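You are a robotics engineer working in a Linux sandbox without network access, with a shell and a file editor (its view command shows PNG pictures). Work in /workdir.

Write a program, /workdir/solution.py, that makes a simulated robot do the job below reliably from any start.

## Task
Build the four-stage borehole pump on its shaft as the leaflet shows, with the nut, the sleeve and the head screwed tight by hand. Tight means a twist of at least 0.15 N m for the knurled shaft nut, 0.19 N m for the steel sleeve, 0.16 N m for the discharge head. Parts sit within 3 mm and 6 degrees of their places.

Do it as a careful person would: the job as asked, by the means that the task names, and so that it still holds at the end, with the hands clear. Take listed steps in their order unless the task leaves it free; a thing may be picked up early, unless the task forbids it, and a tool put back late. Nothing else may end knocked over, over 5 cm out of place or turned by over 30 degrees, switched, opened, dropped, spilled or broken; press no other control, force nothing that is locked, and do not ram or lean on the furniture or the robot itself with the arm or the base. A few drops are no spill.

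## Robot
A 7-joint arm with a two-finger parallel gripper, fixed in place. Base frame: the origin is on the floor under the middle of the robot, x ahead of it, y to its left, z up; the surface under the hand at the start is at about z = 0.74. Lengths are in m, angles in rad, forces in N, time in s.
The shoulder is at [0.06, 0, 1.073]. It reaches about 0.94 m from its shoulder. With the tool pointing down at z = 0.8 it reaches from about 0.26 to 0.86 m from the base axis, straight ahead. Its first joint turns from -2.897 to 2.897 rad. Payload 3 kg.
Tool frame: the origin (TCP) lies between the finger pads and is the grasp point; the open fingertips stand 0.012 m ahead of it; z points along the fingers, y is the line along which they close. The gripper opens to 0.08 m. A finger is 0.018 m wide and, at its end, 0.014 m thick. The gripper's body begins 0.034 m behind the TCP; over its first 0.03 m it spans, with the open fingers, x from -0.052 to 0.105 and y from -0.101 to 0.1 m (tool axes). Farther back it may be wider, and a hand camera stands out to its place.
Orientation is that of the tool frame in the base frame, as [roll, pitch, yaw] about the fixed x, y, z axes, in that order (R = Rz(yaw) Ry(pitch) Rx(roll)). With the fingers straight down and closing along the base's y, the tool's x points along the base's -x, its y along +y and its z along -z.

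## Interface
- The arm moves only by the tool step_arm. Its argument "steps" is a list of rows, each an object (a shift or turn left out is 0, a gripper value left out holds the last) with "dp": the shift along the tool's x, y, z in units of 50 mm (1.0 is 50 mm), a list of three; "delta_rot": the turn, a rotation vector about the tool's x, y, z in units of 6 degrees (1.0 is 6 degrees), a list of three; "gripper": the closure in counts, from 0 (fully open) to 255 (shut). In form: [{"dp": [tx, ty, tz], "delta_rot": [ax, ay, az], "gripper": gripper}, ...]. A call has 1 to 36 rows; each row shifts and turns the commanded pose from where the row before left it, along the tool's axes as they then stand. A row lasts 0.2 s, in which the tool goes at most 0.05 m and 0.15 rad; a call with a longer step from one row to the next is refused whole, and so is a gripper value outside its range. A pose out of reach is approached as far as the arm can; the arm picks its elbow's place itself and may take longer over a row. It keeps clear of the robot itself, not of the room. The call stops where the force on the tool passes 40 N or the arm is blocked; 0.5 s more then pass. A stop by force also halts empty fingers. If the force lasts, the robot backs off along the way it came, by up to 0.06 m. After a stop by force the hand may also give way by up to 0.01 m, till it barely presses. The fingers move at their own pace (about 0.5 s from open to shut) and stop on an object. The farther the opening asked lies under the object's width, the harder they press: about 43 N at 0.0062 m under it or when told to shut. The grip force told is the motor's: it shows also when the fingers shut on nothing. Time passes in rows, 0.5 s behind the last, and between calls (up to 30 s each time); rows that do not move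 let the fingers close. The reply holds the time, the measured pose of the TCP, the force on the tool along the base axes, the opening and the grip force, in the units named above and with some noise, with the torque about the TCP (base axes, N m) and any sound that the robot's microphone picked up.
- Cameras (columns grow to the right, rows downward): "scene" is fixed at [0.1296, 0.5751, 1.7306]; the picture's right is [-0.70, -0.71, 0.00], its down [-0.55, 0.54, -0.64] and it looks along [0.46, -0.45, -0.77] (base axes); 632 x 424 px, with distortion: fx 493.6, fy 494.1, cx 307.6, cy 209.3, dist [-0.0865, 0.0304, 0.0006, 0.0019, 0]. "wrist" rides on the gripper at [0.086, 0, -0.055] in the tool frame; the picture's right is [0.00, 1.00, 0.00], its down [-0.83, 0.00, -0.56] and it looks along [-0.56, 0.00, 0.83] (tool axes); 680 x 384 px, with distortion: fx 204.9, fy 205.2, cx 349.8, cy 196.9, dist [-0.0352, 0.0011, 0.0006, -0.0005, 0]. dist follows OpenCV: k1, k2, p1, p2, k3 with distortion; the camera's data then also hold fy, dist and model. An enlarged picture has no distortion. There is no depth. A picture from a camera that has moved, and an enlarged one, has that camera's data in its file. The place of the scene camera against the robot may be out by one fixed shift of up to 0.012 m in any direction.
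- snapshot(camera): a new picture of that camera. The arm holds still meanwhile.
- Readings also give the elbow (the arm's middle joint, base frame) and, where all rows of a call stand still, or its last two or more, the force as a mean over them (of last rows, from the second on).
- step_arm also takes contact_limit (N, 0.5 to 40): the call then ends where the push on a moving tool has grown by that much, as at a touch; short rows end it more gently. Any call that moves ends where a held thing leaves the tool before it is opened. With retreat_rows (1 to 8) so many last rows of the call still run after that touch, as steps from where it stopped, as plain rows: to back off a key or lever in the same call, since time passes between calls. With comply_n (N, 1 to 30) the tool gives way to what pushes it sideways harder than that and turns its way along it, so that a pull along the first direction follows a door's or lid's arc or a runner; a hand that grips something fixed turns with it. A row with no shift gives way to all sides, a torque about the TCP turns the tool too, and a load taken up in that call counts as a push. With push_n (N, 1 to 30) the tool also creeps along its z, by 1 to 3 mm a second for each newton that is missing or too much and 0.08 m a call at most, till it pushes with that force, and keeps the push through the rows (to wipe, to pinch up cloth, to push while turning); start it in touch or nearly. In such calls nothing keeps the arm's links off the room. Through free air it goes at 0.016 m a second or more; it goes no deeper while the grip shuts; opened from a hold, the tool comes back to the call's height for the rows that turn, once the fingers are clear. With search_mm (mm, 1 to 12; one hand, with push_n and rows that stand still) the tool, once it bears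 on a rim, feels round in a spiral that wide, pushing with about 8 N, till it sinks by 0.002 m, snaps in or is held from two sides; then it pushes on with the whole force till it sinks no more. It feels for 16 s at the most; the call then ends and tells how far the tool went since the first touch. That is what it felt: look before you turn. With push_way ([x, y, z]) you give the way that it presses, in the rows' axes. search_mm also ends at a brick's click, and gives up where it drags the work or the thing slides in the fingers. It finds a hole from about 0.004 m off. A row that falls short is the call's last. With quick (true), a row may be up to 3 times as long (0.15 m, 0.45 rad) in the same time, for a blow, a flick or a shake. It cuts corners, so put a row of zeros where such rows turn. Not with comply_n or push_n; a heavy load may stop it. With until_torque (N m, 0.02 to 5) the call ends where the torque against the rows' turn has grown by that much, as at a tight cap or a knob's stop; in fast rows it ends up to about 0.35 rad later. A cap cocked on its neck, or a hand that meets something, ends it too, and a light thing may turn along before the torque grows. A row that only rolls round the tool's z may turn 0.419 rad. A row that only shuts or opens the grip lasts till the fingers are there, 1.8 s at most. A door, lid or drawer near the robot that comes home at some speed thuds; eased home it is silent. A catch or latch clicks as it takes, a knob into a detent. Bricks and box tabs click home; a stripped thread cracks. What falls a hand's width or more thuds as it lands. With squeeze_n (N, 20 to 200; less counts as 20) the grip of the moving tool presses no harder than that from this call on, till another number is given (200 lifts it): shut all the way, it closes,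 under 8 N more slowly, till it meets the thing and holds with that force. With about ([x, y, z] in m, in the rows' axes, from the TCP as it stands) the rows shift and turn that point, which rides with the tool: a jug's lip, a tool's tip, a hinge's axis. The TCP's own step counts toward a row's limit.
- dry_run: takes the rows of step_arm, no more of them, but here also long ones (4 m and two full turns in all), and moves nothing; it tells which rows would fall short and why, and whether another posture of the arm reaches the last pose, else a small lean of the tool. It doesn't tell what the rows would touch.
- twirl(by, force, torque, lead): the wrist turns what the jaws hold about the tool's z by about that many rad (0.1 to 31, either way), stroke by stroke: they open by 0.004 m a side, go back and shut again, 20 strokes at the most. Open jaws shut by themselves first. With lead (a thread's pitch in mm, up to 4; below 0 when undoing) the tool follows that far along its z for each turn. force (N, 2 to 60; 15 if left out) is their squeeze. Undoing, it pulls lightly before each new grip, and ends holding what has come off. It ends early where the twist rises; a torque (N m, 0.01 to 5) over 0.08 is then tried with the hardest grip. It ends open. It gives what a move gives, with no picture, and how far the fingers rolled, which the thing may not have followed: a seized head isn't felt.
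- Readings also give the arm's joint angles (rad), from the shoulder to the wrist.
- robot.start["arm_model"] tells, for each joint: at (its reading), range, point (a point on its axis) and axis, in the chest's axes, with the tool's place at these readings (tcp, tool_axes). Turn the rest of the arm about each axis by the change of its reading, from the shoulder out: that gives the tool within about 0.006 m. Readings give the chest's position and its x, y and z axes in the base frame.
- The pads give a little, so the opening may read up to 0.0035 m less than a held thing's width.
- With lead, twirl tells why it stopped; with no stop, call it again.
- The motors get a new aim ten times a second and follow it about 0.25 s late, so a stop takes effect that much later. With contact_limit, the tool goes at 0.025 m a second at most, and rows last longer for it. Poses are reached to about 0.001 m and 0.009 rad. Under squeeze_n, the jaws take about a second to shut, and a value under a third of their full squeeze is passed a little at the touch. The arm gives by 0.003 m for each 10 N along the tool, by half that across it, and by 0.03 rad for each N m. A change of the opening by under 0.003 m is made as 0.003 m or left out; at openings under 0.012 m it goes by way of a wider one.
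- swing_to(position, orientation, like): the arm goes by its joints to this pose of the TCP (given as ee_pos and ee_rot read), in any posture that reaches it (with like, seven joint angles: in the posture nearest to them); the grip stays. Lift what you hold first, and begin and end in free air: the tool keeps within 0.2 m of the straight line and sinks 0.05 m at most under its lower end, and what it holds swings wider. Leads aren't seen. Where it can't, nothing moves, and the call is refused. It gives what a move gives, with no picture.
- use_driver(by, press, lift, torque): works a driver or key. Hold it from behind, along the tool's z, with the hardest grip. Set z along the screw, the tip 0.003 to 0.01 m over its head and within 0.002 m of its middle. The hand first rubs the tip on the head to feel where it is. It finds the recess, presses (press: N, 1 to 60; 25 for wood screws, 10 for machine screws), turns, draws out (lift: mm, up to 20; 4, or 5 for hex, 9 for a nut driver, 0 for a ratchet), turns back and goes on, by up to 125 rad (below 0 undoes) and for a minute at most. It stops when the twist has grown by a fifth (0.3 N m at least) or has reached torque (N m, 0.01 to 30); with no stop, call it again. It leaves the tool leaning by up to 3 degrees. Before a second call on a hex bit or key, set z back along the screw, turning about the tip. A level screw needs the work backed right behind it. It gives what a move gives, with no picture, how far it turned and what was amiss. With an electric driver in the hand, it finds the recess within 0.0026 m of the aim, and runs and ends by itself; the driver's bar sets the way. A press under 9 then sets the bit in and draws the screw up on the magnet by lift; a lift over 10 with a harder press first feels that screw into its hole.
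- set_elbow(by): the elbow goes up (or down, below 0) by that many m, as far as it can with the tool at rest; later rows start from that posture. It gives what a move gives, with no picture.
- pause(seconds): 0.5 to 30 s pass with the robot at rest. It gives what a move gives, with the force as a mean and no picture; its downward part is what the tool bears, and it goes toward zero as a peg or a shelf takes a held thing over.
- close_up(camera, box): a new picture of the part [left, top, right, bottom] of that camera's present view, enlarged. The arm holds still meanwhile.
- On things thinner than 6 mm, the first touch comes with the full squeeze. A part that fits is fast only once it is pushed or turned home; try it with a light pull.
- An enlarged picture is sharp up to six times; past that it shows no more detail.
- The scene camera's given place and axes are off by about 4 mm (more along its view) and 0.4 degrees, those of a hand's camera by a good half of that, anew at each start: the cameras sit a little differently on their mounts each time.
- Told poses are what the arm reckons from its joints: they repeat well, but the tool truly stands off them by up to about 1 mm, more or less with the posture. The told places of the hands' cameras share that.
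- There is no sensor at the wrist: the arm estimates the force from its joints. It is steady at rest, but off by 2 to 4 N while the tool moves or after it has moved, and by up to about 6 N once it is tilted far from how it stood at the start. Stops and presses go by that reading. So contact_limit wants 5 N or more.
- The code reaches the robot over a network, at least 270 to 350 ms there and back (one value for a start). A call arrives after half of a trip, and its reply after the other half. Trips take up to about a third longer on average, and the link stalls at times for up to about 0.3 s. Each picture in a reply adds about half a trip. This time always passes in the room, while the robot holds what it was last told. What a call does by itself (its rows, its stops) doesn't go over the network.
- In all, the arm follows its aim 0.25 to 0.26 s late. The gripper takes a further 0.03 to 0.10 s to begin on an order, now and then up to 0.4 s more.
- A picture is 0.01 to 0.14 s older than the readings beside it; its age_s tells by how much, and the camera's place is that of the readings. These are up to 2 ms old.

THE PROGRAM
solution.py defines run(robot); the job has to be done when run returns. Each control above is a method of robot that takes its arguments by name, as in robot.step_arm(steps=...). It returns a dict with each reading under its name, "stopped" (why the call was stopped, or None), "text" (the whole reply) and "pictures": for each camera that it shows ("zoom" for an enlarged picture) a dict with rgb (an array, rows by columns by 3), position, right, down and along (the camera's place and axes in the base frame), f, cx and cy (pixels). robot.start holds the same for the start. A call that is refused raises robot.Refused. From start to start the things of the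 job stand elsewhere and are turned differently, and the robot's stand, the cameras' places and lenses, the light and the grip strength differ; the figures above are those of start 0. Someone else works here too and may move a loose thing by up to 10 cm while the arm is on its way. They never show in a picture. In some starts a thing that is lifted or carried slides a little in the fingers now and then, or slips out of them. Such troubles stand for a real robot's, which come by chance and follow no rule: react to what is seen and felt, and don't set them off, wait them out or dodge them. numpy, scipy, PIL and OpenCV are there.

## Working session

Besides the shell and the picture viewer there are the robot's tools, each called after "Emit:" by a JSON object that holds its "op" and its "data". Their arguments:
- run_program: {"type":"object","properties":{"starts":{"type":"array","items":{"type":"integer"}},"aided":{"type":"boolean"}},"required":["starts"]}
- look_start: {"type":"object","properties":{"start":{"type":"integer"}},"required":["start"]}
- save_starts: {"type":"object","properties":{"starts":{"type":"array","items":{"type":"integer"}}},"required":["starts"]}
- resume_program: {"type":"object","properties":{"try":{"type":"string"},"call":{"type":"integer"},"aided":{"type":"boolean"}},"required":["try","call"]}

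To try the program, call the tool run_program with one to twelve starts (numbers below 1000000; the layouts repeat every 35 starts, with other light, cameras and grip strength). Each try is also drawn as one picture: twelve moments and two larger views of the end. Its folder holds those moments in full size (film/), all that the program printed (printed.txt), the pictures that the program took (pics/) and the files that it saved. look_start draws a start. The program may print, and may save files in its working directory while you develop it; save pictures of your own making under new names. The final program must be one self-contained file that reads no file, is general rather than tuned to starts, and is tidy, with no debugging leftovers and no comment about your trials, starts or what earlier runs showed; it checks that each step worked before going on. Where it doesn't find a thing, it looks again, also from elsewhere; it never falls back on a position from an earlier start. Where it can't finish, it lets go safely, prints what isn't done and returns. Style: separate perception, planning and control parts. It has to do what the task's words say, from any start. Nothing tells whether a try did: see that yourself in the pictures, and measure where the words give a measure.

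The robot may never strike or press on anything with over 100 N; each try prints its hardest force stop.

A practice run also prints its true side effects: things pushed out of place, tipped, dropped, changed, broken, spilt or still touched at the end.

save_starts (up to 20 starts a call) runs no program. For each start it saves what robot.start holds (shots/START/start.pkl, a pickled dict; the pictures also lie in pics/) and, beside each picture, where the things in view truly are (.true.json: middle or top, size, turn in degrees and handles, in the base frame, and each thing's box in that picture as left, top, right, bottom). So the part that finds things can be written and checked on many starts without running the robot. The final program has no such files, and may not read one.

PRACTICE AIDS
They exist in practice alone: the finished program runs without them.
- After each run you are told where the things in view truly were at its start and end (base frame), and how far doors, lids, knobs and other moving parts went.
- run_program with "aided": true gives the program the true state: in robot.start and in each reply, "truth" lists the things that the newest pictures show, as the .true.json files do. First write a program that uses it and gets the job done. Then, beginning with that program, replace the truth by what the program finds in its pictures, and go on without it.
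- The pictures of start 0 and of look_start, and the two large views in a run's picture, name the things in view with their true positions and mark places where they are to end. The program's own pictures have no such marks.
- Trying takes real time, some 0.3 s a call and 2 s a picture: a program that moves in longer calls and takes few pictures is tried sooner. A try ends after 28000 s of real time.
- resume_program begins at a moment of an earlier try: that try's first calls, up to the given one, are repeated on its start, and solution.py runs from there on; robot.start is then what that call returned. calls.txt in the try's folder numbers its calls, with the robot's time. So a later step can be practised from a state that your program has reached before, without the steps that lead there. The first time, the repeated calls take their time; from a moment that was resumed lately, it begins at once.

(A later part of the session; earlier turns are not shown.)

```bash
cd /workdir; cat dev/src/30_fit.py dev/src/35_hand.py dev/src/40_survey.py
```

```text
# ======================================================================================
# Perception: cameras and edge fits
# ======================================================================================

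class View:
    """A picture with its camera. `mount` corrects the camera's told place and axes;
    `screen` tells which base-frame points the robot's own hand hides from it."""

    def __init__(self, picture, mount=np.zeros(6), screen=None):
        self.rgb = picture["rgb"]
        self.size = np.array(self.rgb.shape[1::-1])
        self.told = Pose(np.array(picture["position"], float),
                         np.array([picture[k] for k in ("right", "down", "along")], float).T)
        self.focal = np.array([picture["f"], picture.get("fy", picture["f"])], float)
        self.centre = np.array([picture["cx"], picture["cy"]], float)
        self.dist = np.array(picture.get("dist", np.zeros(5)), float)
        self.screen = screen
        self._gradients = {}
        self.set_mount(mount)

    def set_mount(self, mount):
        self.pose = self.told @ Pose(mount[:3], rot(mount[3:]))

    def project(self, points):
        """Pixels of base-frame points; points behind the camera fall far outside."""
        local = (points - self.pose.p) @ self.pose.R
        x, y = np.moveaxis(local[..., :2] / np.maximum(local[..., 2:], 1e-4), -1, 0)
        if self.dist.any():
            k1, k2, p1, p2, k3 = self.dist
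            r2 = np.minimum(x * x + y * y, 6.0)
            k = 1 + r2 * (k1 + r2 * (k2 + r2 * k3))
            x, y = (x * k + 2 * p1 * x * y + p2 * (r2 + 2 * x * x),
                    y * k + p1 * (r2 + 2 * y * y) + 2 * p2 * x * y)
        return self.centre + self.focal * np.stack([x, y], axis=-1)

    def in_frame(self, pixels, margin=2):
        return ((pixels >= margin) & (pixels <= self.size - 1 - margin)).all(axis=-1)

    def shows(self, points):
        shown = self.in_frame(self.project(points))
        return shown & ~self.screen(points) if self.screen else shown

    def scale_at(self, point):
        """Pixels per metre."""
        return self.focal[0] / max((point - self.pose.p) @ self.pose.R[:, 2], 0.01)

    def normals(self, points, tangents):
        along = unit(self.project(points + tangents * 1e-4) - self.project(points))
        return along[..., ::-1] * [1, -1]

    def contrast(self, pixels, normals, blur):
        """Strength of the edges at these pixels, across the given normals."""
        if blur not in self._gradients:
            smooth = cv2.GaussianBlur(np.log(self.rgb.astype(np.float32) + 20), (0, 0), blur)
            self._gradients[blur] = [cv2.Sobel(smooth, cv2.CV_32F, *d, scale=blur / 8)
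                                     for d in ((1, 0), (0, 1))]
        gx, gy = (sample(g, pixels) for g in self._gradients[blur])
        return np.linalg.norm(gx * normals[..., :1] + gy * normals[..., 1:], axis=-1)


def sample(image, pixels):
    """Interpolated values of an image at an array of pixels (0 outside of it)."""
    flat = np.clip(pixels.reshape(-1, 2), -1e4, 1e4).astype(np.float32)
    rows = -(-len(flat) // 1024)
    padded = np.resize(flat, (rows, 1024, 2))
    values = cv2.remap(image, padded, None, cv2.INTER_LINEAR)
    return values.reshape(rows * 1024, -1)[:len(flat)].reshape(pixels.shape[:-1] + image.shape[2:])


FAINT_EDGE, CLEAR_EDGE = 0.012, 0.06
SEARCH_WIDTHS = (8, 5, 3, 2.5)


def edges_in_view(view, shape, pose):
    points, tangents = shape.visible_edges(pose.inverse().apply(view.pose.p))
    shown = view.shows(pose.apply(points))
    return points[shown], tangents[shown]


def edge_scores(view, shape, pose, shifts, blur):
    """How well the shape's edges lie on the picture's, for each shift of the pose."""
    points, tangents = edges_in_view(view, shape, pose)
    if len(points) < 20:
        return np.zeros(len(shifts))
    keep = slice(None, None, max(1, len(points) // 120))
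    points, tangents = pose.apply(points[keep]), tangents[keep] @ pose.R.T
    normals = view.normals(points, tangents)
    pixels = view.project(points + np.asarray(shifts)[:, None])
    along = view.contrast(pixels, normals[:, ::-1] * [1, -1], blur)
    across = view.contrast(pixels, normals, blur)
    return (np.minimum(across, CLEAR_EDGE) / CLEAR_EDGE * (across > 1.5 * along)).mean(axis=1)


def nearest_edges(view, pixels, normals, width):
    """Offsets along the normals to the edges near these pixels, and the edges' weights."""
    offsets = np.linspace(-width, width, int(4 * width) + 1)
    profile = view.contrast(pixels[:, None] + normals[:, None] * offsets[:, None], normals[:, None], 1.0)
    middle = profile[:, 1:-1]
    peak = (middle >= profile[:, :-2]) & (middle > profile[:, 2:]) & (middle > FAINT_EDGE)
    merit = peak * np.sqrt(middle) * np.exp(-(offsets[1:-1] / width) ** 2)
    row, best = np.arange(len(pixels)), merit.argmax(axis=1)
    left, top, right = (profile[row, best + k] for k in range(3))
    finer = 0.5 * (left - right) / np.minimum(left - 2 * top + right, -1e-9)
    found = offsets[best + 1] + np.clip(finer, -0.5, 0.5) * (offsets[1] - offsets[0])
    return found, peak[row, best] * np.minimum(top / CLEAR_EDGE, 1.0)


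def fit_edges(views, shape, place, start, spread, widths=SEARCH_WIDTHS):
    """Adjusts the numbers `start` till the shape at the pose `place(numbers)` lies on the
    edges in the views. `spread` tells how far each number may be expected to be off.
    Returns the adjusted numbers."""
    start, spread = np.array(start, float), np.array(spread, float)
    numbers = start.copy()
    for width in widths:
        pose = place(numbers)
        edges = [edges_in_view(v, shape, pose) for v in views]
        if sum(len(points) for points, _ in edges) < 30:
            break

        def pixels_at(trial):
            placed = place(trial)
            return [v.project(placed.apply(points)) for v, (points, _) in zip(views, edges)]

        for _ in range(3):
            pose = place(numbers)
            normals = [v.normals(pose.apply(p), t @ pose.R.T) for v, (p, t) in zip(views, edges)]
            pixels = pixels_at(numbers)
            hits = [nearest_edges(v, px, n, width) for v, px, n in zip(views, pixels, normals) if len(px)]
            misses, weights = (np.concatenate(h) for h in zip(*hits))
            slopes = np.array([
                ((np.vstack(pixels_at(numbers + step)) - np.vstack(pixels)) * np.vstack(normals)).sum(axis=1)
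                for step in np.diag(spread * 1e-3)]).T / 1e-3
            change = np.zeros(len(numbers))
            for _ in range(4):
                trust = 0.2 * weights / (1 + ((misses - slopes @ change) / (0.3 * width)) ** 2)
                change = np.linalg.solve(slopes.T @ (slopes * trust[:, None]) + np.eye(len(numbers)),
                                         slopes.T @ (trust * misses) - (numbers - start) / spread)
            numbers = numbers + change * spread
    return numbers




WRIST_CAMERA = np.array([0.086, 0.0, -0.055])


def hand_screen(tool, opening):
    """A test for which points the hand's body and fingers hide from the wrist camera."""
    def hidden(points):
        ray = tool.inverse().apply(points) - WRIST_CAMERA
        covered = -ray[..., 0] > 2.6 * ray[..., 2]
        for face in (0.011, 0.0, -0.011):
            share = (face - WRIST_CAMERA[0]) / np.minimum(ray[..., 0], -1e-6)
            out = np.abs(ray[..., 1]) * share - opening / 2
            ahead = WRIST_CAMERA[2] + ray[..., 2] * share
            covered |= (share < 1) & (ahead < 0.013) & (out > -0.001) & (
                out < 0.017 + np.clip(-ahead * 0.7, 0, 0.015))
        return covered
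    return hidden


# ======================================================================================
# Perception: colour survey of the bench
# ======================================================================================

def tones(rgb):
    """Per pixel, in logarithms: red over green, blue over green, brightness."""
    log = cv2.GaussianBlur(np.log(rgb.astype(np.float32) + 8), (0, 0), 0.7)
    return np.dstack([log[..., 0] - log[..., 1], log[..., 2] - log[..., 1], log.mean(axis=2)])


def colour_masks(tone):
    """Sorts tones, taken relative to the bench top's, into the colours of the job."""
    red, blue, bright = np.moveaxis(tone, -1, 0)
    grey = (red + blue > 0.065) & (np.abs(red - 0.07) < 0.12) & (np.abs(blue - 0.1) < 0.14)
    warm = (blue < -0.2) & (red > 0.08) & (red < 0.6)
    return {"bench": (np.hypot(red, blue) < 0.05) & (bright > -0.7) & (bright < 0.45),
            "red": (red > 0.4) & (blue > -0.3),
            "blue": blue - red > 0.6,
            "brass": warm,
            "yellow": warm & (blue < -0.7) & (bright > -0.3),
            "grey": grey | (bright > 0.55) | (bright < -1.2),
            "dark": grey & (bright < -0.25) & (blue > red),
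            "pale": grey & (bright > -0.35) & (red > blue + 0.02),
            "steel": grey & (bright > -0.25) & (red < blue + 0.025) | (bright > 0.65)}


def disc(radius):
    return cv2.getStructuringElement(cv2.MORPH_ELLIPSE, (int(radius) * 2 + 1,) * 2)


def mean_under(kernel, values):
    return cv2.filter2D(values.astype(np.float32), -1, kernel / np.float32(kernel.sum()),
                        borderType=cv2.BORDER_CONSTANT)


def grown(mask, radius):
    return cv2.dilate(mask.astype(np.uint8), disc(radius)) > 0


def square_grid(half, step):
    axis = np.arange(-round(half / step), round(half / step) + 1) * step
    return np.array([[x, y, 0] for x in axis for y in axis])


class Patch:
    """A square piece of the bench as one view shows it, redrawn as if from straight above."""
    CELL = 2 * MM
    HEIGHT = TABLE_Z + 10 * MM

    def __init__(self, view, centre, half):
        self.view = view
        axis = np.arange(-half, half, self.CELL)
        x, y = np.meshgrid(centre[0] + axis, centre[1] + axis, indexing="ij")
        self.points = np.dstack([x, y, np.full(x.shape, self.HEIGHT)])
        self.in_view = view.shows(self.points)
        tone = sample(tones(view.rgb), view.project(self.points))
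        tone -= self._bench_tone(tone)
        for _ in range(2):
            bare = (colour_masks(tone)["bench"] & self.in_view).astype(np.float32)
            tone -= cv2.GaussianBlur(tone * bare[..., None], (0, 0), 20) / (
                cv2.GaussianBlur(bare, (0, 0), 20)[..., None] + 0.02)
        self.masks = {name: mask & self.in_view for name, mask in colour_masks(tone).items()}
        self.masks["open"] = self.in_view.copy()

    def _bench_tone(self, tone):
        """The commonest tone among the greenest third of the patch."""
        values = tone[self.in_view] if self.in_view.any() else np.zeros((1, 3), np.float32)
        values = values[::max(1, len(values) // 20000)]
        tint = values[:, :2].max(axis=1)
        common = np.median(values[tint <= np.percentile(tint, 35)], axis=0)
        for _ in range(4):
            alike = np.hypot(*(values - common)[:, :2].T) < 0.04
            common = np.median(values[alike], axis=0) if alike.any() else common
        return common

    def cells_of(self, points):
        """The cells (row, column) in which these points are seen."""
        eye = self.view.pose.p
        depth = np.maximum(eye[2] - points[..., 2:], 0.02)
        shadow = eye + (points - eye) * (eye[2] - self.HEIGHT) / depth
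        return np.round((shadow - self.points[0, 0])[..., :2] / self.CELL).astype(np.int32)

    def point_at(self, cell, z):
        """The point at height z that is seen in this cell."""
        eye = self.view.pose.p
        point = self.points[0, 0] + np.array([cell[0], cell[1], 0]) * self.CELL
        return eye + (point - eye) * (eye[2] - z) / (eye[2] - self.HEIGHT)

    def cover_of(self, corners):
        """The cells that the convex body with these corners covers in the view."""
        hull = cv2.convexHull(np.ascontiguousarray(self.cells_of(corners)[:, ::-1]))
        return cv2.fillConvexPoly(np.zeros(self.in_view.shape, np.uint8), hull, 1) > 0

    def blank(self, cells):
        for mask in self.masks.values():
            mask &= ~cells

    def blank_surroundings(self):
        """Leaves out what is not bench top and is too large for a part or runs out of view."""
        other = cv2.morphologyEx((self.masks["open"] & ~self.masks["bench"]).astype(np.uint8),
                                 cv2.MORPH_OPEN, disc(2))
        count, labels, stats, _ = cv2.connectedComponentsWithStats(other)
        unwanted = np.hypot(stats[:, 2], stats[:, 3]) * self.CELL > 0.4
        unwanted[np.unique(labels[grown(~np.pad(self.in_view[1:-1, 1:-1], 1), 3)])] = True
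        unwanted[0] = False
        self.blank(grown(unwanted[labels], 2))

    def spots(self, colour, radius, least):
        """The cells in which a round spot of this colour and size lies, the best first."""
        mask, radius = self.masks[colour], radius / self.CELL
        ring = disc(1.35 * radius + 5)
        ring -= np.pad(disc(1.35 * radius + 1), 4)
        score = cv2.GaussianBlur(mean_under(disc(radius), mask) - 0.8 * mean_under(ring, mask), (0, 0), 1.5)
        cells = np.argwhere((score == cv2.dilate(score, disc(radius))) & (score > least))
        return sorted(cells, key=lambda cell: -score[tuple(cell)])


def find_stand(patch):
    """The rough place of a blue plate with a brass middle; None if there is none."""
    blue, brass = patch.masks["blue"], patch.masks["brass"]
    score = (np.minimum(mean_under(disc(30), blue), 0.5) * np.minimum(mean_under(disc(26), brass), 0.15)
             * mean_under(disc(28), blue | brass) * (mean_under(disc(70), patch.masks["bench"]) > 0.35))
    if score.max() < 0.015:
        return None
    return patch.point_at(np.unravel_index(score.argmax(), score.shape), TABLE_Z + 12 * MM)


LEAFLET_HALF_WIDTH, LEAFLET_DEPTH, LEAFLET_HEIGHT = 0.205, 0.145, 0.265


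def leaflet_points(across, up):
    """Points of the leaflet's leaning face; its frame sits on its foot, x pointing backwards."""
    across, up = (g.ravel() for g in np.meshgrid(across, up))
    return np.c_[up * LEAFLET_DEPTH, across * LEAFLET_HALF_WIDTH, up * LEAFLET_HEIGHT]


def find_leaflet(views, stand):
    """The leaflet's pose, from the large pale sheet near the stand; None if there is none."""
    sheets = []
    for view in views:
        tone = tones(view.rgb)
        around = view.project(prism(stand, 0.11, 0, sides=90))
        tone -= np.median(sample(tone, around[view.in_frame(around)]), axis=0)
        paper = (colour_masks(tone)["pale"] & (tone[..., 2] > 0.1)).astype(np.float32)
        sheets.append(cv2.GaussianBlur(paper, (0, 0), 1.5))
    foot = np.linspace(-0.9, 0.9, 9)
    inside = np.vstack([leaflet_points([-0.95, -0.5, 0, 0.5, 0.95], np.linspace(0.1, 0.95, 6)),
                        leaflet_points(foot, [0.035])])
    outside = np.vstack([leaflet_points([-1.07, 1.07], np.linspace(0.05, 0.9, 6)),
                         leaflet_points(foot, [0]) - [0.015, 0, 0]])

    def paper_share(points):
        return np.mean([sample(s, v.project(points)).mean(axis=1) for v, s in zip(views, sheets)], axis=0)

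    def best_of(places, yaws):
        scores = np.array([paper_share(places[:, None] + inside @ rot_z(yaw).T)
                           - paper_share(places[:, None] + outside @ rot_z(yaw).T) for yaw in yaws])
        i, j = np.unravel_index(scores.argmax(), scores.shape)
        return scores[i, j], yaws[i], places[j]

    away = heading(stand.p - SHOULDER)
    score, yaw, place = best_of(stand.p + 0.25 * level(away) + square_grid(0.24, 0.016),
                                away + np.arange(-64, 65, 8) * DEG)
    score, yaw, place = best_of(place + square_grid(0.03, 0.004), yaw + np.arange(-8, 9, 2) * DEG)
    return Pose(place, rot_z(yaw)) if score > 0.15 else None


def find_standing_sleeve(patch):
    """The sleeve on its end. Its wall mirrors the bench; only its rim shows, as a thin ring."""
    top = TABLE_Z + SLEEVE_SHAPE.height
    eye = patch.view.pose.p[2]
    radius = 0.027 / patch.CELL * (eye - patch.HEIGHT) / (eye - top)
    steel = patch.masks["steel"]
    size = int(radius) + 8

    def on_ring(ring_radius, mask):
        ring = cv2.circle(np.zeros((2 * size + 1,) * 2, np.uint8), (size, size), round(ring_radius), 1)
        return mean_under(ring, mask)

    score = on_ring(radius, grown(steel, 1)) - on_ring(radius - 6, steel) - on_ring(radius + 6, steel)
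    if score.max() < 0.65:
        return None
    return Thing(SLEEVE, standing_at(patch.point_at(np.unravel_index(score.argmax(), score.shape), top)))


def find_lying_sleeve(patch):
    """The sleeve on its side, where its outline best covers steel; None if there is none."""
    steel, grey = patch.masks["steel"], patch.masks["grey"] | patch.masks["steel"]
    density = mean_under(disc(18), steel)
    if density.max() < 0.25:
        return None
    rough, reach = np.array(np.unravel_index(density.argmax(), density.shape)), 60
    place = patch.point_at(rough, TABLE_Z + SLEEVE_SHAPE.radius)

    def around(mask, half):
        return np.pad(mask, half)[rough[0]:rough[0] + 2 * half + 1, rough[1]:rough[1] + 2 * half + 1]

    steel, grey, bench = (around(m, 2 * reach) for m in (steel, grey, patch.masks["bench"]))
    best = (0.42, None)
    for yaw in np.arange(0, 180, 4) * DEG:
        pose = resting_at(SLEEVE_SHAPE, place, yaw, 90 * DEG)
        outline = around(patch.cover_of(prism(pose, SLEEVE_SHAPE.radius, SLEEVE_SHAPE.height)), reach)
        border = grown(outline, 5) & ~outline
        score = mean_under(outline, 0.3 * steel + 0.7 * grey - 0.3 * bench) - 0.3 * mean_under(border, grey)
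        cell = np.array(np.unravel_index(score.argmax(), score.shape))
        if score.max() > best[0]:
            centre = patch.point_at(rough + cell - 2 * reach, TABLE_Z + SLEEVE_SHAPE.radius)
            best = score.max(), Thing(SLEEVE, resting_at(SLEEVE_SHAPE, centre, yaw, 90 * DEG))
    return best[1]


def find_things(patch):
    """The loose parts in a patch, by colour and size. Each is blanked once it is found."""
    things = []

    def take(thing):
        things.append(thing)
        patch.blank(grown(patch.cover_of(thing.outline()), 2))

    sleeve = find_standing_sleeve(patch) or find_lying_sleeve(patch)
    if sleeve:
        take(sleeve)
    for kind, least in ((SEAT, 0.4), (VALVE, 0.48), (HEAD, 0.55), (BOWL, 0.4), (IMPELLER, 0.36),
                        (VALVE, 0.3), (NUT, 0.36), (BUSH, 0.33)):
        for cell in patch.spots(kind.colour, kind.shape.radius, least):
            if patch.masks["open"][tuple(cell)]:
                take(Thing(kind, standing_at(patch.point_at(cell, TABLE_Z + 0.45 * kind.shape.height))))
    return things


class Bench:
    """What is known of the bench: the stand, the leaflet, the loose parts, the bare top."""
    HALF = 0.66
    STEEPEST_VIEW = 48 * DEG

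    def __init__(self, stand, leaflet):
        self.stand, self.leaflet = stand, leaflet
        self.middle = stand.p.copy()
        self.stack_top = TABLE_Z + 53 * MM
        self.things = []
        self.top = None

    def update(self, view):
        """Takes in a wide view: adds what it shows and forgets what has left its place."""
        patch = Patch(view, self.middle, self.HALF)
        eye = view.pose.p
        steep = np.linalg.norm((patch.points - eye)[..., :2], axis=-1) < (
            (eye[2] - TABLE_Z) * np.tan(self.STEEPEST_VIEW))
        bare = patch.masks["bench"] & steep
        self.top = bare if self.top is None else self.top | bare
        self.things = [t for t in self.things if not self._is_bare(patch, bare, t)]

        patch.blank(patch.cover_of(prism(self.stand, 0.033, self.stack_top - TABLE_Z + 0.003)))
        patch.blank(patch.cover_of(prism(self.stand, 0.008, SHAFT_TOP - TABLE_Z + 0.003)))
        patch.masks["blue"] &= ~patch.cover_of(prism(self.stand, 0.086, 0.008, 4, 45 * DEG))
        if self.leaflet:
            patch.blank(patch.cover_of(self.leaflet.apply(np.vstack([
                leaflet_points([-1.05, 1.05], [-0.03, 1.03]), [[0.21, 0.215, 0], [0.21, -0.215, 0]]]))))
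        patch.blank_surroundings()
        for thing in find_things(patch):
            cell = np.clip(patch.cells_of(thing.centre), 0, len(steep) - 1)
            if steep[tuple(cell)]:
                self.note(thing)

    @staticmethod
    def _is_bare(patch, bare, thing):
        shape = thing.kind.shape
        top = thing.centre + abs(thing.pose.R[2, 2]) * shape.height / 2 * UP
        cover = patch.cover_of(prism(Pose(top), shape.radius, 0))
        return cover.any() and bare[cover].mean() > 0.87

    def note(self, thing):
        """Records a thing in place of any that were believed to be where it is."""
        self.things = [t for t in self.things if gap(t.centre, thing.centre) > 0.8 * (
            t.kind.shape.radius + thing.kind.shape.radius)] + [thing]

    def forget(self, thing):
        self.things = [t for t in self.things if t is not thing]

    def edge_distance(self, points):
        """How far these points lie inside the part of the bench top that has been seen."""
        solid = cv2.morphologyEx(np.pad(self.top, 60).astype(np.uint8), cv2.MORPH_CLOSE, disc(18))
        count, labels, stats, _ = cv2.connectedComponentsWithStats(1 - solid)
        solid |= (stats[:, cv2.CC_STAT_AREA] * Patch.CELL ** 2 < 0.05)[labels]
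        depth = cv2.distanceTransform(solid, cv2.DIST_L2, 3) * Patch.CELL
        return sample(depth, ((points - self.middle)[..., 1::-1] + self.HALF) / Patch.CELL + 60)
```

```bash
cd /workdir; cat dev/src/50_measure.py dev/src/60_plan.py
```

```text
# ======================================================================================
# Perception: exact poses from enlarged pictures
# ======================================================================================

GOOD_FIT, SURE_FIT = 0.6, 0.8
NO_SHIFT = np.zeros((1, 3))


def fit_quality(views, shape, pose):
    return float(np.mean([edge_scores(v, shape, pose, NO_SHIFT, 1.5)[0] for v in views]))


def best_shifts(view, shape, poses, shifts, blur):
    """Each pose at its best shift, the best of them first."""
    scored = []
    for pose in poses:
        scores = edge_scores(view, shape, pose, shifts, blur)
        scored.append((scores.max(), pose.shifted(shifts[scores.argmax()])))
    return [pose for _, pose in sorted(scored, key=lambda s: -s[0])]


def refine(view, shape, guesses, spread, axes=np.eye(3), pivot=None, widths=SEARCH_WIDTHS):
    """Fits the shape, starting from each guess; returns the best pose and its quality.
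    `spread` holds three shifts along and three turns about `axes`, through `pivot`."""
    results = []
    for guess in guesses:
        frame = Pose(guess.apply(UP * shape.height / 2) if pivot is None else pivot, axes)
        local = frame.inverse() @ guess

        def place(numbers):
            return frame @ Pose(numbers[:3], rot(numbers[3:])) @ local

        pose = place(fit_edges([view], shape, place, np.zeros(6), np.maximum(spread, 1e-6), widths))
        results.append((pose, fit_quality([view], shape, pose)))
    return max(results, key=lambda r: r[1])


def turned(pose, angles):
    return [pose @ Pose(np.zeros(3), rot_z(a)) for a in angles]


def locate_stand(view, rough):
    """The stand's pose near a rough place, and the quality of the fit."""
    step = 2.5 / view.scale_at(rough)
    guesses = best_shifts(view, STAND_SHAPE, turned(standing_at(rough), np.arange(0, 90, 5) * DEG),
                          square_grid(0.025, step), 2.5)
    return refine(view, STAND_SHAPE, guesses[:2], [0.003, 0.003, 0, 0, 0, 0.05])


def calibrate(views, stand):
    """From views all round the stand: its exact pose, and how the camera sits on the hand."""
    def place(numbers):
        for view in views:
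            view.set_mount(numbers[3:])
        return standing_at(numbers, numbers[2])

    numbers = fit_edges(views, STAND_SHAPE, place, [*stand.p[:2], heading(stand.R[:, 0]), *np.zeros(6)],
                        [0.005, 0.005, 0.05, *[0.003] * 3, *[0.004] * 3], widths=(12, 12, 8, 5, 3, 2.5))
    stand = place(numbers)
    return stand, numbers[3:], fit_quality(views, STAND_SHAPE, stand)


def shaft_yaw(views, stand):
    """The heading of a corner of the shaft's hexagon."""
    yaws = np.arange(0, 60, 2) * DEG
    scores = [fit_quality(views, SHAFT_SHAPE, standing_at(stand.p, yaw)) for yaw in yaws]
    return fit_edges(views, SHAFT_SHAPE, lambda n: standing_at(stand.p, n[0]),
                     [yaws[np.argmax(scores)]], [0.05], widths=(3, 2.5))[0]


def spun(kind, poses):
    """These poses, with each turn of the part's hexagon if it has one."""
    return [p for pose in poses for p in turned(pose, np.arange(-30, 30, 10) * DEG if kind.hexagon else [0])]


def locate_near(view, thing, reach):
    """The thing's pose within `reach` of where it is believed to be, and the fit's quality."""
    kind, middle = thing.kind, Pose(thing.centre)
    shifts = square_grid(reach, max(2.5 / view.scale_at(thing.centre), reach / 50))
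    swings = [0] if thing.on_end else np.arange(-9, 10, 3) * DEG
    poses = [pose @ middle.inverse() @ thing.pose for pose in turned(middle, swings)]
    guesses = best_shifts(view, kind.shape, spun(kind, poses), shifts, 2.5)[:3]
    return refine(view, kind.shape, guesses, [0.003, 0.003, 0, 0, 0, 0.1 * (kind.hexagon or not thing.on_end)])


def locate_resting(view, kind, point, lean, reach):
    """The pose of a part that rests near a point at this lean, whichever way it points."""
    shape = kind.shape
    yaws = [0] if lean in (0, 180) else np.arange(0, 180 if kind.even else 360, 10) * DEG
    poses = [resting_at(shape, point, yaw, lean * DEG) for yaw in yaws]
    if len(poses) > 1:
        poses = best_shifts(view, shape, poses, square_grid(reach, 5 / view.scale_at(point)), 4.0)[:4]
        reach = 0.003
    return max((locate_near(view, Thing(kind, pose), reach) for pose in poses), key=lambda fit: fit[1])


def recognise(view, believed, kinds, reach):
    """What is really near a thing's believed place: a part of one of these kinds, standing or
    tipped over. None if nothing fits."""
    def judged(kind, pose, quality):
        thing = Thing(kind, pose)
        if thing.upright and kind.top_mark:
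            quality = min(quality, fit_quality([view], kind.top_mark, pose) + 0.1)
        return thing, quality - 0.06 * (not thing.on_end)

    def at_rest(kind, lean):
        ray = believed.centre - view.pose.p
        middle = resting_at(kind.shape, believed.centre, 0, lean * DEG).apply(UP * kind.shape.height / 2)
        point = view.pose.p + ray * (middle[2] - view.pose.p[2]) / ray[2]
        return judged(kind, *locate_resting(view, kind, point, lean, reach))

    fits = [judged(believed.kind, *locate_near(view, believed, reach))]
    for on_end, kind in itertools.product((True, False), kinds):
        fits += [at_rest(kind, lean) for lean in kind.rests
                 if (lean % 180 == 0) == on_end and not (kind.even and lean == 180)]
        if max(quality for _, quality in fits) > SURE_FIT:
            break
    thing, quality = max(fits, key=lambda fit: fit[1])
    log("  look", thing.kind.name, thing.centre, (thing.centre - believed.centre)[:2] / MM, round(lean_of(thing.pose.R) / DEG), [round(q, 2) for _, q in fits])  #dbg
    return thing if quality > GOOD_FIT else None


def locate_in_hand(view, tool, thing):
    """The pose of a held thing, which may have slid between the pads, and the fit's quality.
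    It is taken to have pivoted too only where that fits clearly better."""
    shape, local = thing.kind.shape, tool.inverse() @ thing.pose
    shifts = square_grid(0.012, 0.0007)[:, [0, 2, 1]] @ tool.R.T

    def fit(guesses, play):
        spread = [0.002, 0.0007, 0.002, 0.004, play, 0.04 * thing.kind.hexagon]
        pose, _ = refine(view, shape, guesses, spread, tool.R, tool.p)
        sight = unit(pose.apply(shape.height * UP) - view.pose.p)
        depths = [pose.shifted(depth * sight) for depth in np.arange(-4, 5) * MM]
        return refine(view, shape, depths, spread, tool.R, tool.p, widths=(2,))

    slid = fit([thing.pose] + best_shifts(view, shape, [thing.pose], shifts, 3.0), 0.01)
    poses = [tool @ Pose(np.zeros(3), rot([0, a, 0])) @ local for a in np.arange(-24, 25, 4) * DEG]
    pivoted = fit(best_shifts(view, shape, poses, shifts, 3.0)[:3], 0.03)
    return pivoted if pivoted[1] > slid[1] + 0.05 else slid


def locate_on_pump(view, kind, axis, play, lowest, highest):
    """The pose of a part within `play` of the pump's axis, its foot between two heights, and
    the quality of the fit."""
    shape = kind.shape
    poses = turned(axis.at_height(lowest), np.arange(0, 60 if kind is HEAD else 1, 6) * DEG)
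    heights = np.arange(0, highest - lowest, 0.0007)[:, None] * UP
    shifts = (heights[:, None] + square_grid(play, 0.001)).reshape(-1, 3)
    sideways = max(play / 2, 0.0003)
    pose, quality = refine(view, shape, best_shifts(view, shape, poses, shifts, 2.0)[:2],
                           [sideways, sideways, 0.002, 0.02, 0.02, 0.05 if kind.hexagon else 0])
    return pose, quality * (pose.p[2] > lowest)


# ======================================================================================
# Planning: reach, clearance, grasps, free places
# ======================================================================================

DOWN = np.diag([-1.0, 1.0, -1.0])
ROLL_RANGE = (-1.75, 3.3)
UPPER_ARM, FOREARM, WRIST_OFFSET, FLANGE, LINK_RADIUS = 0.3266, 0.3928, 0.088, 0.2072, 0.056
FOREARM_KINK, WRIST_REACH = 0.212, 0.714
TRAVEL_Z = 1.0
ROW_SHIFT, ROW_TURN = 0.042, 0.135


def tool_pose(bearing, radius, z, tilt_x=0.0, tilt_y=0.0, roll=0.0):
    """A tool pose in the arm's own terms: its place about the shoulder's vertical, its tilt
    about the outward and the sideways axis, and its roll (0: camera towards the robot)."""
    return Pose(np.array([*(SHOULDER + radius * level(bearing))[:2], z]),
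                rot_z(bearing) @ rot([tilt_x, tilt_y, 0]) @ rot_z(roll) @ DOWN)


def arm_terms(pose):
    """The inverse of tool_pose."""
    bearing = heading(pose.p - SHOULDER)
    R = rot_z(-bearing) @ pose.R @ DOWN
    tilt = unit(np.cross(UP, R[:, 2])) * lean_of(R)
    middle = np.mean(ROLL_RANGE)
    roll = middle + wrap(heading((rot(-tilt) @ R)[:, 0]) - middle)
    return np.array([bearing, gap(pose.p, SHOULDER), pose.p[2], tilt[0], tilt[1], roll])


def path_along(corners, pace):
    """Poses, one a row, that ease the tool along a chain of arm terms."""
    fine = np.vstack([np.linspace(a, b, 8, endpoint=False) for a, b in zip(corners, corners[1:])] + [corners[-1]])
    steps = steps_between([tool_pose(*terms) for terms in fine])
    rows = np.cumsum([0] + [max(np.linalg.norm(s.p) / ROW_SHIFT, np.linalg.norm(rotvec(s.R)) / ROW_TURN, 1e-9)
                            for s in steps]) / pace
    count = 1 if rows[-1] < 0.25 else int(rows[-1]) + 3
    speeds = np.minimum(np.minimum(np.arange(count) + 1, count - np.arange(count)), 3)
    return [tool_pose(*(np.interp(row, rows, column) for column in fine.T))
            for row in rows[-1] * np.cumsum(speeds) / speeds.sum()]


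def steps_between(poses):
    return [a.inverse() @ b for a, b in zip(poses, poses[1:])]


def tool_over(point, z, roll=0.0):
    """The tool pointing down over a point, or as near to that as the arm reaches."""
    return tool_pose(heading(point - SHOULDER), np.clip(gap(point, SHOULDER), 0.32, 0.75), z, roll=roll)


def posture(tool):
    """The arm with its elbow up: the wrist, the axis on which it bends, the forearm's direction,
    and the sine of the angle by which the tool is bent back over the forearm."""
    along = tool.R[:, 2]
    flange = tool.p - FLANGE * along
    wrist = flange - WRIST_OFFSET * level(heading(flange - SHOULDER))
    for _ in range(4):
        span, side = np.linalg.norm(wrist - SHOULDER), level(heading(wrist - SHOULDER) + np.pi / 2)
        dip = np.arccos(min((span ** 2 + FOREARM ** 2 - UPPER_ARM ** 2) / (2 * span * FOREARM), 1))
        forearm = rot((dip + FOREARM_KINK) * side) @ (wrist - SHOULDER) / span
        bend = np.cross(forearm, along)
        hinge = unit(bend * (1 if bend @ side > -abs(along @ side) else -1) + 0.1 * side)
        wrist = flange + WRIST_OFFSET * unit(np.cross(hinge, along))
    return wrist, hinge, forearm, -bend @ side


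def within_reach(pose):
    _, radius, _, _, _, roll = arm_terms(pose)
    wrist, _, _, bent_back = posture(pose)
    return (np.linalg.norm(wrist - SHOULDER) < WRIST_REACH and bent_back < 0.3 and ROLL_RANGE[0] < roll < ROLL_RANGE[1]
            and min(radius, gap(pose.p - FLANGE * pose.R[:, 2], SHOULDER)) > 0.25)


def box_points(low, high):
    """Points on the faces of a box, about a centimetre apart."""
    axes = [np.linspace(a, b, int((b - a) / 0.012) + 2) for a, b in zip(low, high)]
    grid = np.stack(np.meshgrid(*axes), axis=-1).reshape(-1, 3)
    return grid[(np.isclose(grid, low) | np.isclose(grid, high)).any(axis=1)]


PALM_POINTS = np.vstack([
    box_points([-0.027, -0.102, -0.055], [0.027, 0.102, -0.034]),
    box_points([-0.032, -0.102, -0.105], [0.032, 0.102, -0.06])[::2],
    box_points([0.07, -0.018, -0.085], [0.107, 0.018, -0.046]),
    box_points([0.035, -0.006, -0.11], [0.07, 0.006, -0.075]),
    box_points([-0.053, -0.03, -0.085], [-0.03, 0.03, -0.046])])
WRIST_POINTS = np.vstack([prism(Pose(-z * UP), 0.068, 0, sides=12) for z in (0.13, 0.17, 0.21, 0.25, 0.29)])
BODY_POINTS = np.vstack([PALM_POINTS, WRIST_POINTS])


def finger_points(opening):
    section = [(0, 0.012), (0.007, 0.012), (0.014, 0.012), (0.015, 0.003), (0.017, -0.006),
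               (0.023, -0.014), (0.028, -0.023), (0, 0), (0, -0.01)]
    return np.array([[x, side * (opening / 2 + y), z]
                     for y, z in section for x in (-0.009, 0, 0.009) for side in (-1, 1)])


def forearm_points(tool):
    """Middles of balls of LINK_RADIUS that cover the wrist's joints and the forearm."""
    wrist, hinge, forearm, _ = posture(tool)
    return np.array([wrist - a * forearm + b * hinge for a in (0, 0.05, 0.1, 0.16, 0.22) for b in (-0.08, -0.03, 0.03, 0.08)])


def distance_to_cylinder(points, pose, radius, height):
    x, y, z = ((points - pose.p) @ pose.R).T
    out, beyond = np.hypot(x, y) - radius, np.maximum(z - height, -z)
    return (np.hypot(np.maximum(out, 0), np.maximum(beyond, 0)) + np.minimum(np.maximum(out, beyond), 0)).min()


def distance_to_thing(points, thing):
    return distance_to_cylinder(points, thing.pose, thing.kind.shape.radius, thing.kind.shape.height)


def clearance(bench, points, but=None):
    """The least distance from these points to the stand, the leaflet and the loose parts."""
    x, y, z = bench.stand.inverse().apply(points).T
    distances = [np.max([np.abs(x) - 0.055, np.abs(y) - 0.055, z - 0.011], axis=0).min(),
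                 distance_to_cylinder(points, bench.stand, 0.036, 0.017),
                 distance_to_cylinder(points, bench.stand, 0.029, bench.stack_top - TABLE_Z),
                 distance_to_cylinder(points, bench.stand, 0.011, SHAFT_TOP - TABLE_Z)]
    if bench.leaflet:
        x, y, z = bench.leaflet.inverse().apply(points).T
        face = (z * LEAFLET_DEPTH - x * LEAFLET_HEIGHT) / np.hypot(LEAFLET_DEPTH, LEAFLET_HEIGHT)
        distances.append(np.max([face, np.abs(y) - LEAFLET_HALF_WIDTH, z - LEAFLET_HEIGHT], axis=0).min() - 0.008)
    middle = points.mean(axis=0)
    return min(distances + [distance_to_thing(points, t) for t in bench.things
                            if t is not but and gap(t.centre, middle) < 0.35])


def too_low_by(tool, opening=0.0):
    """How far the tool has to rise for fingertips, palm and wrist to keep clear of the bench."""
    lowest = min((points @ tool.R[2]).min() - margin for points, margin in (
        (finger_points(opening), 0.002), (PALM_POINTS, 0.005), (WRIST_POINTS, 0.028)))
    return max(TABLE_Z - tool.p[2] - lowest, 0.0)


def arm_room(bench, tool):
    """The room that the wrist and the forearm have with the tool at this pose."""
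    points = forearm_points(tool)
    return min(clearance(bench, points), points[:, 2].min() - TABLE_Z) - LINK_RADIUS


def hand_room(bench, tool, opening, thing):
    """The room that the hand has at this pose, about a thing; 0 where it would touch."""
    body, fingers = tool.apply(BODY_POINTS), tool.apply(finger_points(opening))
    near_thing = min(distance_to_cylinder(body, thing.pose @ Pose(z0 * MM * UP), max(r0, r1) * MM, (z1 - z0) * MM)
                     for z0, z1, r0, r1, _ in thing.kind.shape.bodies)
    if too_low_by(tool, opening) > 1e-6 or near_thing < 0.0025:
        return 0.0
    return min(clearance(bench, np.vstack([body, fingers]), but=thing), arm_room(bench, tool) - 0.03 * lean_of(DOWN @ tool.R))


def backed_off(tool):
    """Where the tool comes from on its way to a grasp, and goes to after it."""
    return tool.shifted(0.03 * UP - 0.025 * tool.R[:, 2])


def skyline(bench, points, margin):
    """The height of what may stand under these points, or within `margin` of that."""
    heights = np.full(len(points), TABLE_Z + 2 * HEAD_SHAPE.radius)
    towers = [(bench.stand.p, max(bench.stack_top, SHAFT_TOP))] + [
        (t.centre, t.outline()[:, 2].max()) for t in bench.things if t.kind is SLEEVE]
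    for middle, top in towers:
        over = np.linalg.norm((points - middle)[:, :2], axis=1) < SLEEVE_SHAPE.radius + margin
        heights = np.maximum(heights, top * over)
    if bench.leaflet:
        x, y, _ = bench.leaflet.inverse().apply(points).T
        face = TABLE_Z + LEAFLET_HEIGHT * np.minimum((x + margin) / LEAFLET_DEPTH, 1)
        heights = np.maximum(heights, face * (np.abs(y) < LEAFLET_HALF_WIDTH + margin))
    return heights


def passing_height(bench, tool, load):
    """The least height of the tool at which hand, load and forearm pass over everything."""
    hand = np.vstack([BODY_POINTS, finger_points(0.08)] + ([load.outline()] if load else []))
    return tool.p[2] + 0.011 + max((skyline(bench, points, size + 0.03) + size - points[:, 2]).max()
                                   for points, size in ((tool.apply(hand), 0), (forearm_points(tool), LINK_RADIUS)))


def plan_crossing(bench, start, goal, load, height=None):
    """Poses that lead across the bench, from over one set of arm terms to over another: at the
    height given, else high with an empty hand and no higher than need be with a load."""
    terms = np.linspace(start, goal, len(path_along([start, goal], 0.5)) + 1)
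    if height:
        heights = np.full(len(terms), height)
    else:
        heights = np.array([passing_height(bench, tool_pose(*t).at_height(0.9), load) for t in terms])
        heights = np.maximum(maximum_filter1d(heights, 3), 0 if load else TRAVEL_Z)
    heights[[0, -1]] = np.maximum(heights[[0, -1]], [start[2], goal[2]])
    terms[:, 2] = np.minimum(np.maximum.accumulate(heights), np.maximum.accumulate(heights[::-1])[::-1])
    return [tool_pose(*t) for t in terms]


def awkwardness(tool, roll):
    """How much the wrist has to do for a pose: rolling, and tilting, above all inwards."""
    _, _, _, tilt_x, tilt_y, needed = arm_terms(tool)
    return (0.1 * abs(needed - roll) + 0.4 * max(abs(needed - 0.6) - 1.8, 0)
            + 0.5 * np.hypot(tilt_x, tilt_y) + 0.6 * max(tilt_y, 0))


def ways_to_rest(load, either_end):
    """How a held thing can be put on the bench, the best way first: the cost, which grows with
    the lean that it will be left at, and the tool's pose for a place at the origin."""
    kind, axis, ways = load.kind, load.pose.R[:, 2], []
    for rest in kind.rests:
        left_at = min(rest, 180 - rest) if either_end else rest
        most = kind.rights_itself if left_at == 0 else 10
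        for slack, side in itertools.product(range(-most, most + 1, 5), (1, -1)):
            pitch = wrap(side * (rest + slack) * DEG - np.arctan2(-axis[0], -axis[2]))
            if abs(pitch) > 100 * DEG or not 0 <= rest + slack <= 180:
                continue
            R = DOWN @ rot([0, pitch, 0])
            part = load.moved(Pose(np.zeros(3), R))
            tool = Pose(-part.centre, R).at_height(TABLE_Z + kind.shape.depth_below(part.pose.R) - part.pose.p[2])
            fall = too_low_by(tool)
            if fall < min(0.012, 0.0005 * (kind.rights_itself + 2)):
                cost = 0.06 * left_at + 1.2 * abs(slack) / max(most, 5) + 0.5 * abs(pitch) + 100 * fall
                ways.append((cost, tool.shifted(fall * UP)))
    return sorted(ways, key=lambda way: way[0])


@dataclass
class Grasp:
    """A way to take a thing. Unless it is `straight`, it serves to turn or move the thing."""
    tool: Pose
    width: float
    opening: float
    straight: bool
    cost: float


def straight_grasps(thing):
    """Tool poses that take an upright thing along its axis; a hexagon by its flats."""
    turns = np.arange(0, 360, 60 if thing.kind.hexagon else 15)
    return [thing.pose @ Pose(thing.kind.grip_height * UP, rot_z(turn * DEG) @ DOWN) for turn in turns]


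def slanted_grasps(thing, either_end):
    """Tool poses that take a thing across its axis, each with the cost of what it leads to."""
    kind, axis = thing.kind, thing.pose.R[:, 2]
    frame = Pose(thing.pose.p, rot_z(heading(axis)) @ rot([0, lean_of(thing.pose.R), 0]))
    on_end = abs(axis[2]) > 0.95
    heights = [kind.grip_height] if thing.upright else np.array(kind.waists) * MM
    for height, pitch, spin in itertools.product(heights, range(-180, 180, 5), [0] if on_end else [0, -20, 20, -40, 40]):
        lever = 15 * abs(height - kind.shape.height / 2) * (kind is SLEEVE)
        for half_turn in (0,) if on_end else (0, 180):
            tool = frame @ Pose(height * UP, rot_z((spin + half_turn) * DEG) @ DOWN @ rot([0, pitch * DEG, 0]))
            lift = too_low_by(tool, 2 * kind.shape.radius + 0.018)
            off_pad = np.abs(lift * tool.R[2, ::2]) > ([0.003, 0.004] if thing.upright else [0.007, 0.0095])
            if tool.R[2, 2] > 0.01 or off_pad.any():
                continue
            tool = tool.shifted(lift * UP)
            for outcome, _ in ways_to_rest(thing.moved(tool.inverse()), either_end)[:1]:
                for turn in range(0, 360, 15) if on_end else (0,):
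                    about_axis = Pose(frame.p, rot_z(turn * DEG)) @ Pose(-frame.p)
                    yield about_axis @ tool, 2 + outcome + lever + 60 * lift + 1.5 * abs(tool.R[2, 1])


def plan_grasps(bench, thing, roll, either_end):
    """Yields the grasps that lie within reach with the hand clear, the best first."""
    kind = thing.kind
    width = kind.width if thing.upright else 2 * kind.shape.radius

    def with_room(choices, straight):
        found = []
        for tool, cost in sorted(((t, c + awkwardness(t, roll)) for t, c in choices), key=lambda c: c[1]):
            if len(found) == 12:
                break
            if not (within_reach(tool) and within_reach(tool.at_height(TRAVEL_Z))):
                continue
            for margin in (0.018, 0.010):
                room = min(hand_room(bench, pose, width + margin, thing) for pose in (tool, backed_off(tool)))
                if room > 0.003:
                    cramped = 120 * max(0.016 - room, 0) + 40 * (0.018 - margin)
                    found.append(Grasp(tool, width, width + margin, straight, cost + cramped))
                    break
        return sorted(found, key=lambda grasp: grasp.cost)

    if thing.upright:
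        yield from with_room([(tool, 0) for tool in straight_grasps(thing)], True)
    yield from with_room(slanted_grasps(thing, either_end), False)


def free_places(bench, near):
    """Bare places on the bench, the roomiest and handiest first."""
    away = heading(bench.stand.p - SHOULDER)
    places = np.array([tool_pose(away + a, r, TABLE_Z).p
                       for r in np.arange(0.42, 0.73, 0.025) for a in np.arange(-60, 61, 3) * DEG])
    rated = []
    for place, inside in zip(places, bench.edge_distance(places)):
        room = min(clearance(bench, place + np.outer([0.02, 0.1], UP)), inside - 0.03,
                   gap(place, bench.stand.p) - 0.1)
        if room > 0.04:
            far = max(gap(place, SHOULDER) - 0.56, 0)
            rated.append((gap(place, near) + 6 * max(0.13 - room, 0) + 3 * far, place))
    return [place for _, place in sorted(rated, key=lambda r: r[0])]


def plan_set_down(bench, load, either_end, near, roll):
    """Yields tool poses that put a held thing on a free place, as upright as it can be left."""
    places = free_places(bench, near)[:60]
    for _, resting in ways_to_rest(load, either_end)[:4]:
        for place in places:
            tools = [Pose(place * [1, 1, 0], rot_z(heading(place - SHOULDER) + turn)) @ resting
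                     for turn in np.arange(0, 360, 30) * DEG]
            outward = level(heading(place - SHOULDER))
            for tool in sorted(tools, key=lambda t: awkwardness(t, roll) + abs(t.R @ load.pose.R[:, 2] @ outward)):
                thing = load.moved(tool)
                if (within_reach(tool) and within_reach(tool.at_height(TRAVEL_Z))
                        and clearance(bench, thing.outline()) > 0.025
                        and min(clearance(bench, pose.apply(BODY_POINTS)) for pose in (tool, backed_off(tool))) > 0.02
                        and arm_room(bench, tool) > 0.03
                        and bench.edge_distance(tool.apply(-0.25 * UP[None]))[0] > 0):
                    yield tool


def plan_mounting(axis, load, roll):
    """The pose of the part on the pump's axis for which the tool needs to roll least."""
    step = 60 if load.kind is IMPELLER else 10
    poses = turned(axis, np.arange(0, 360, step) * DEG)
    wanted = np.clip(roll, -0.9, 2.4)
    return min(poses, key=lambda pose: abs(arm_terms(pose @ load.pose.inverse())[5] - wanted))
```

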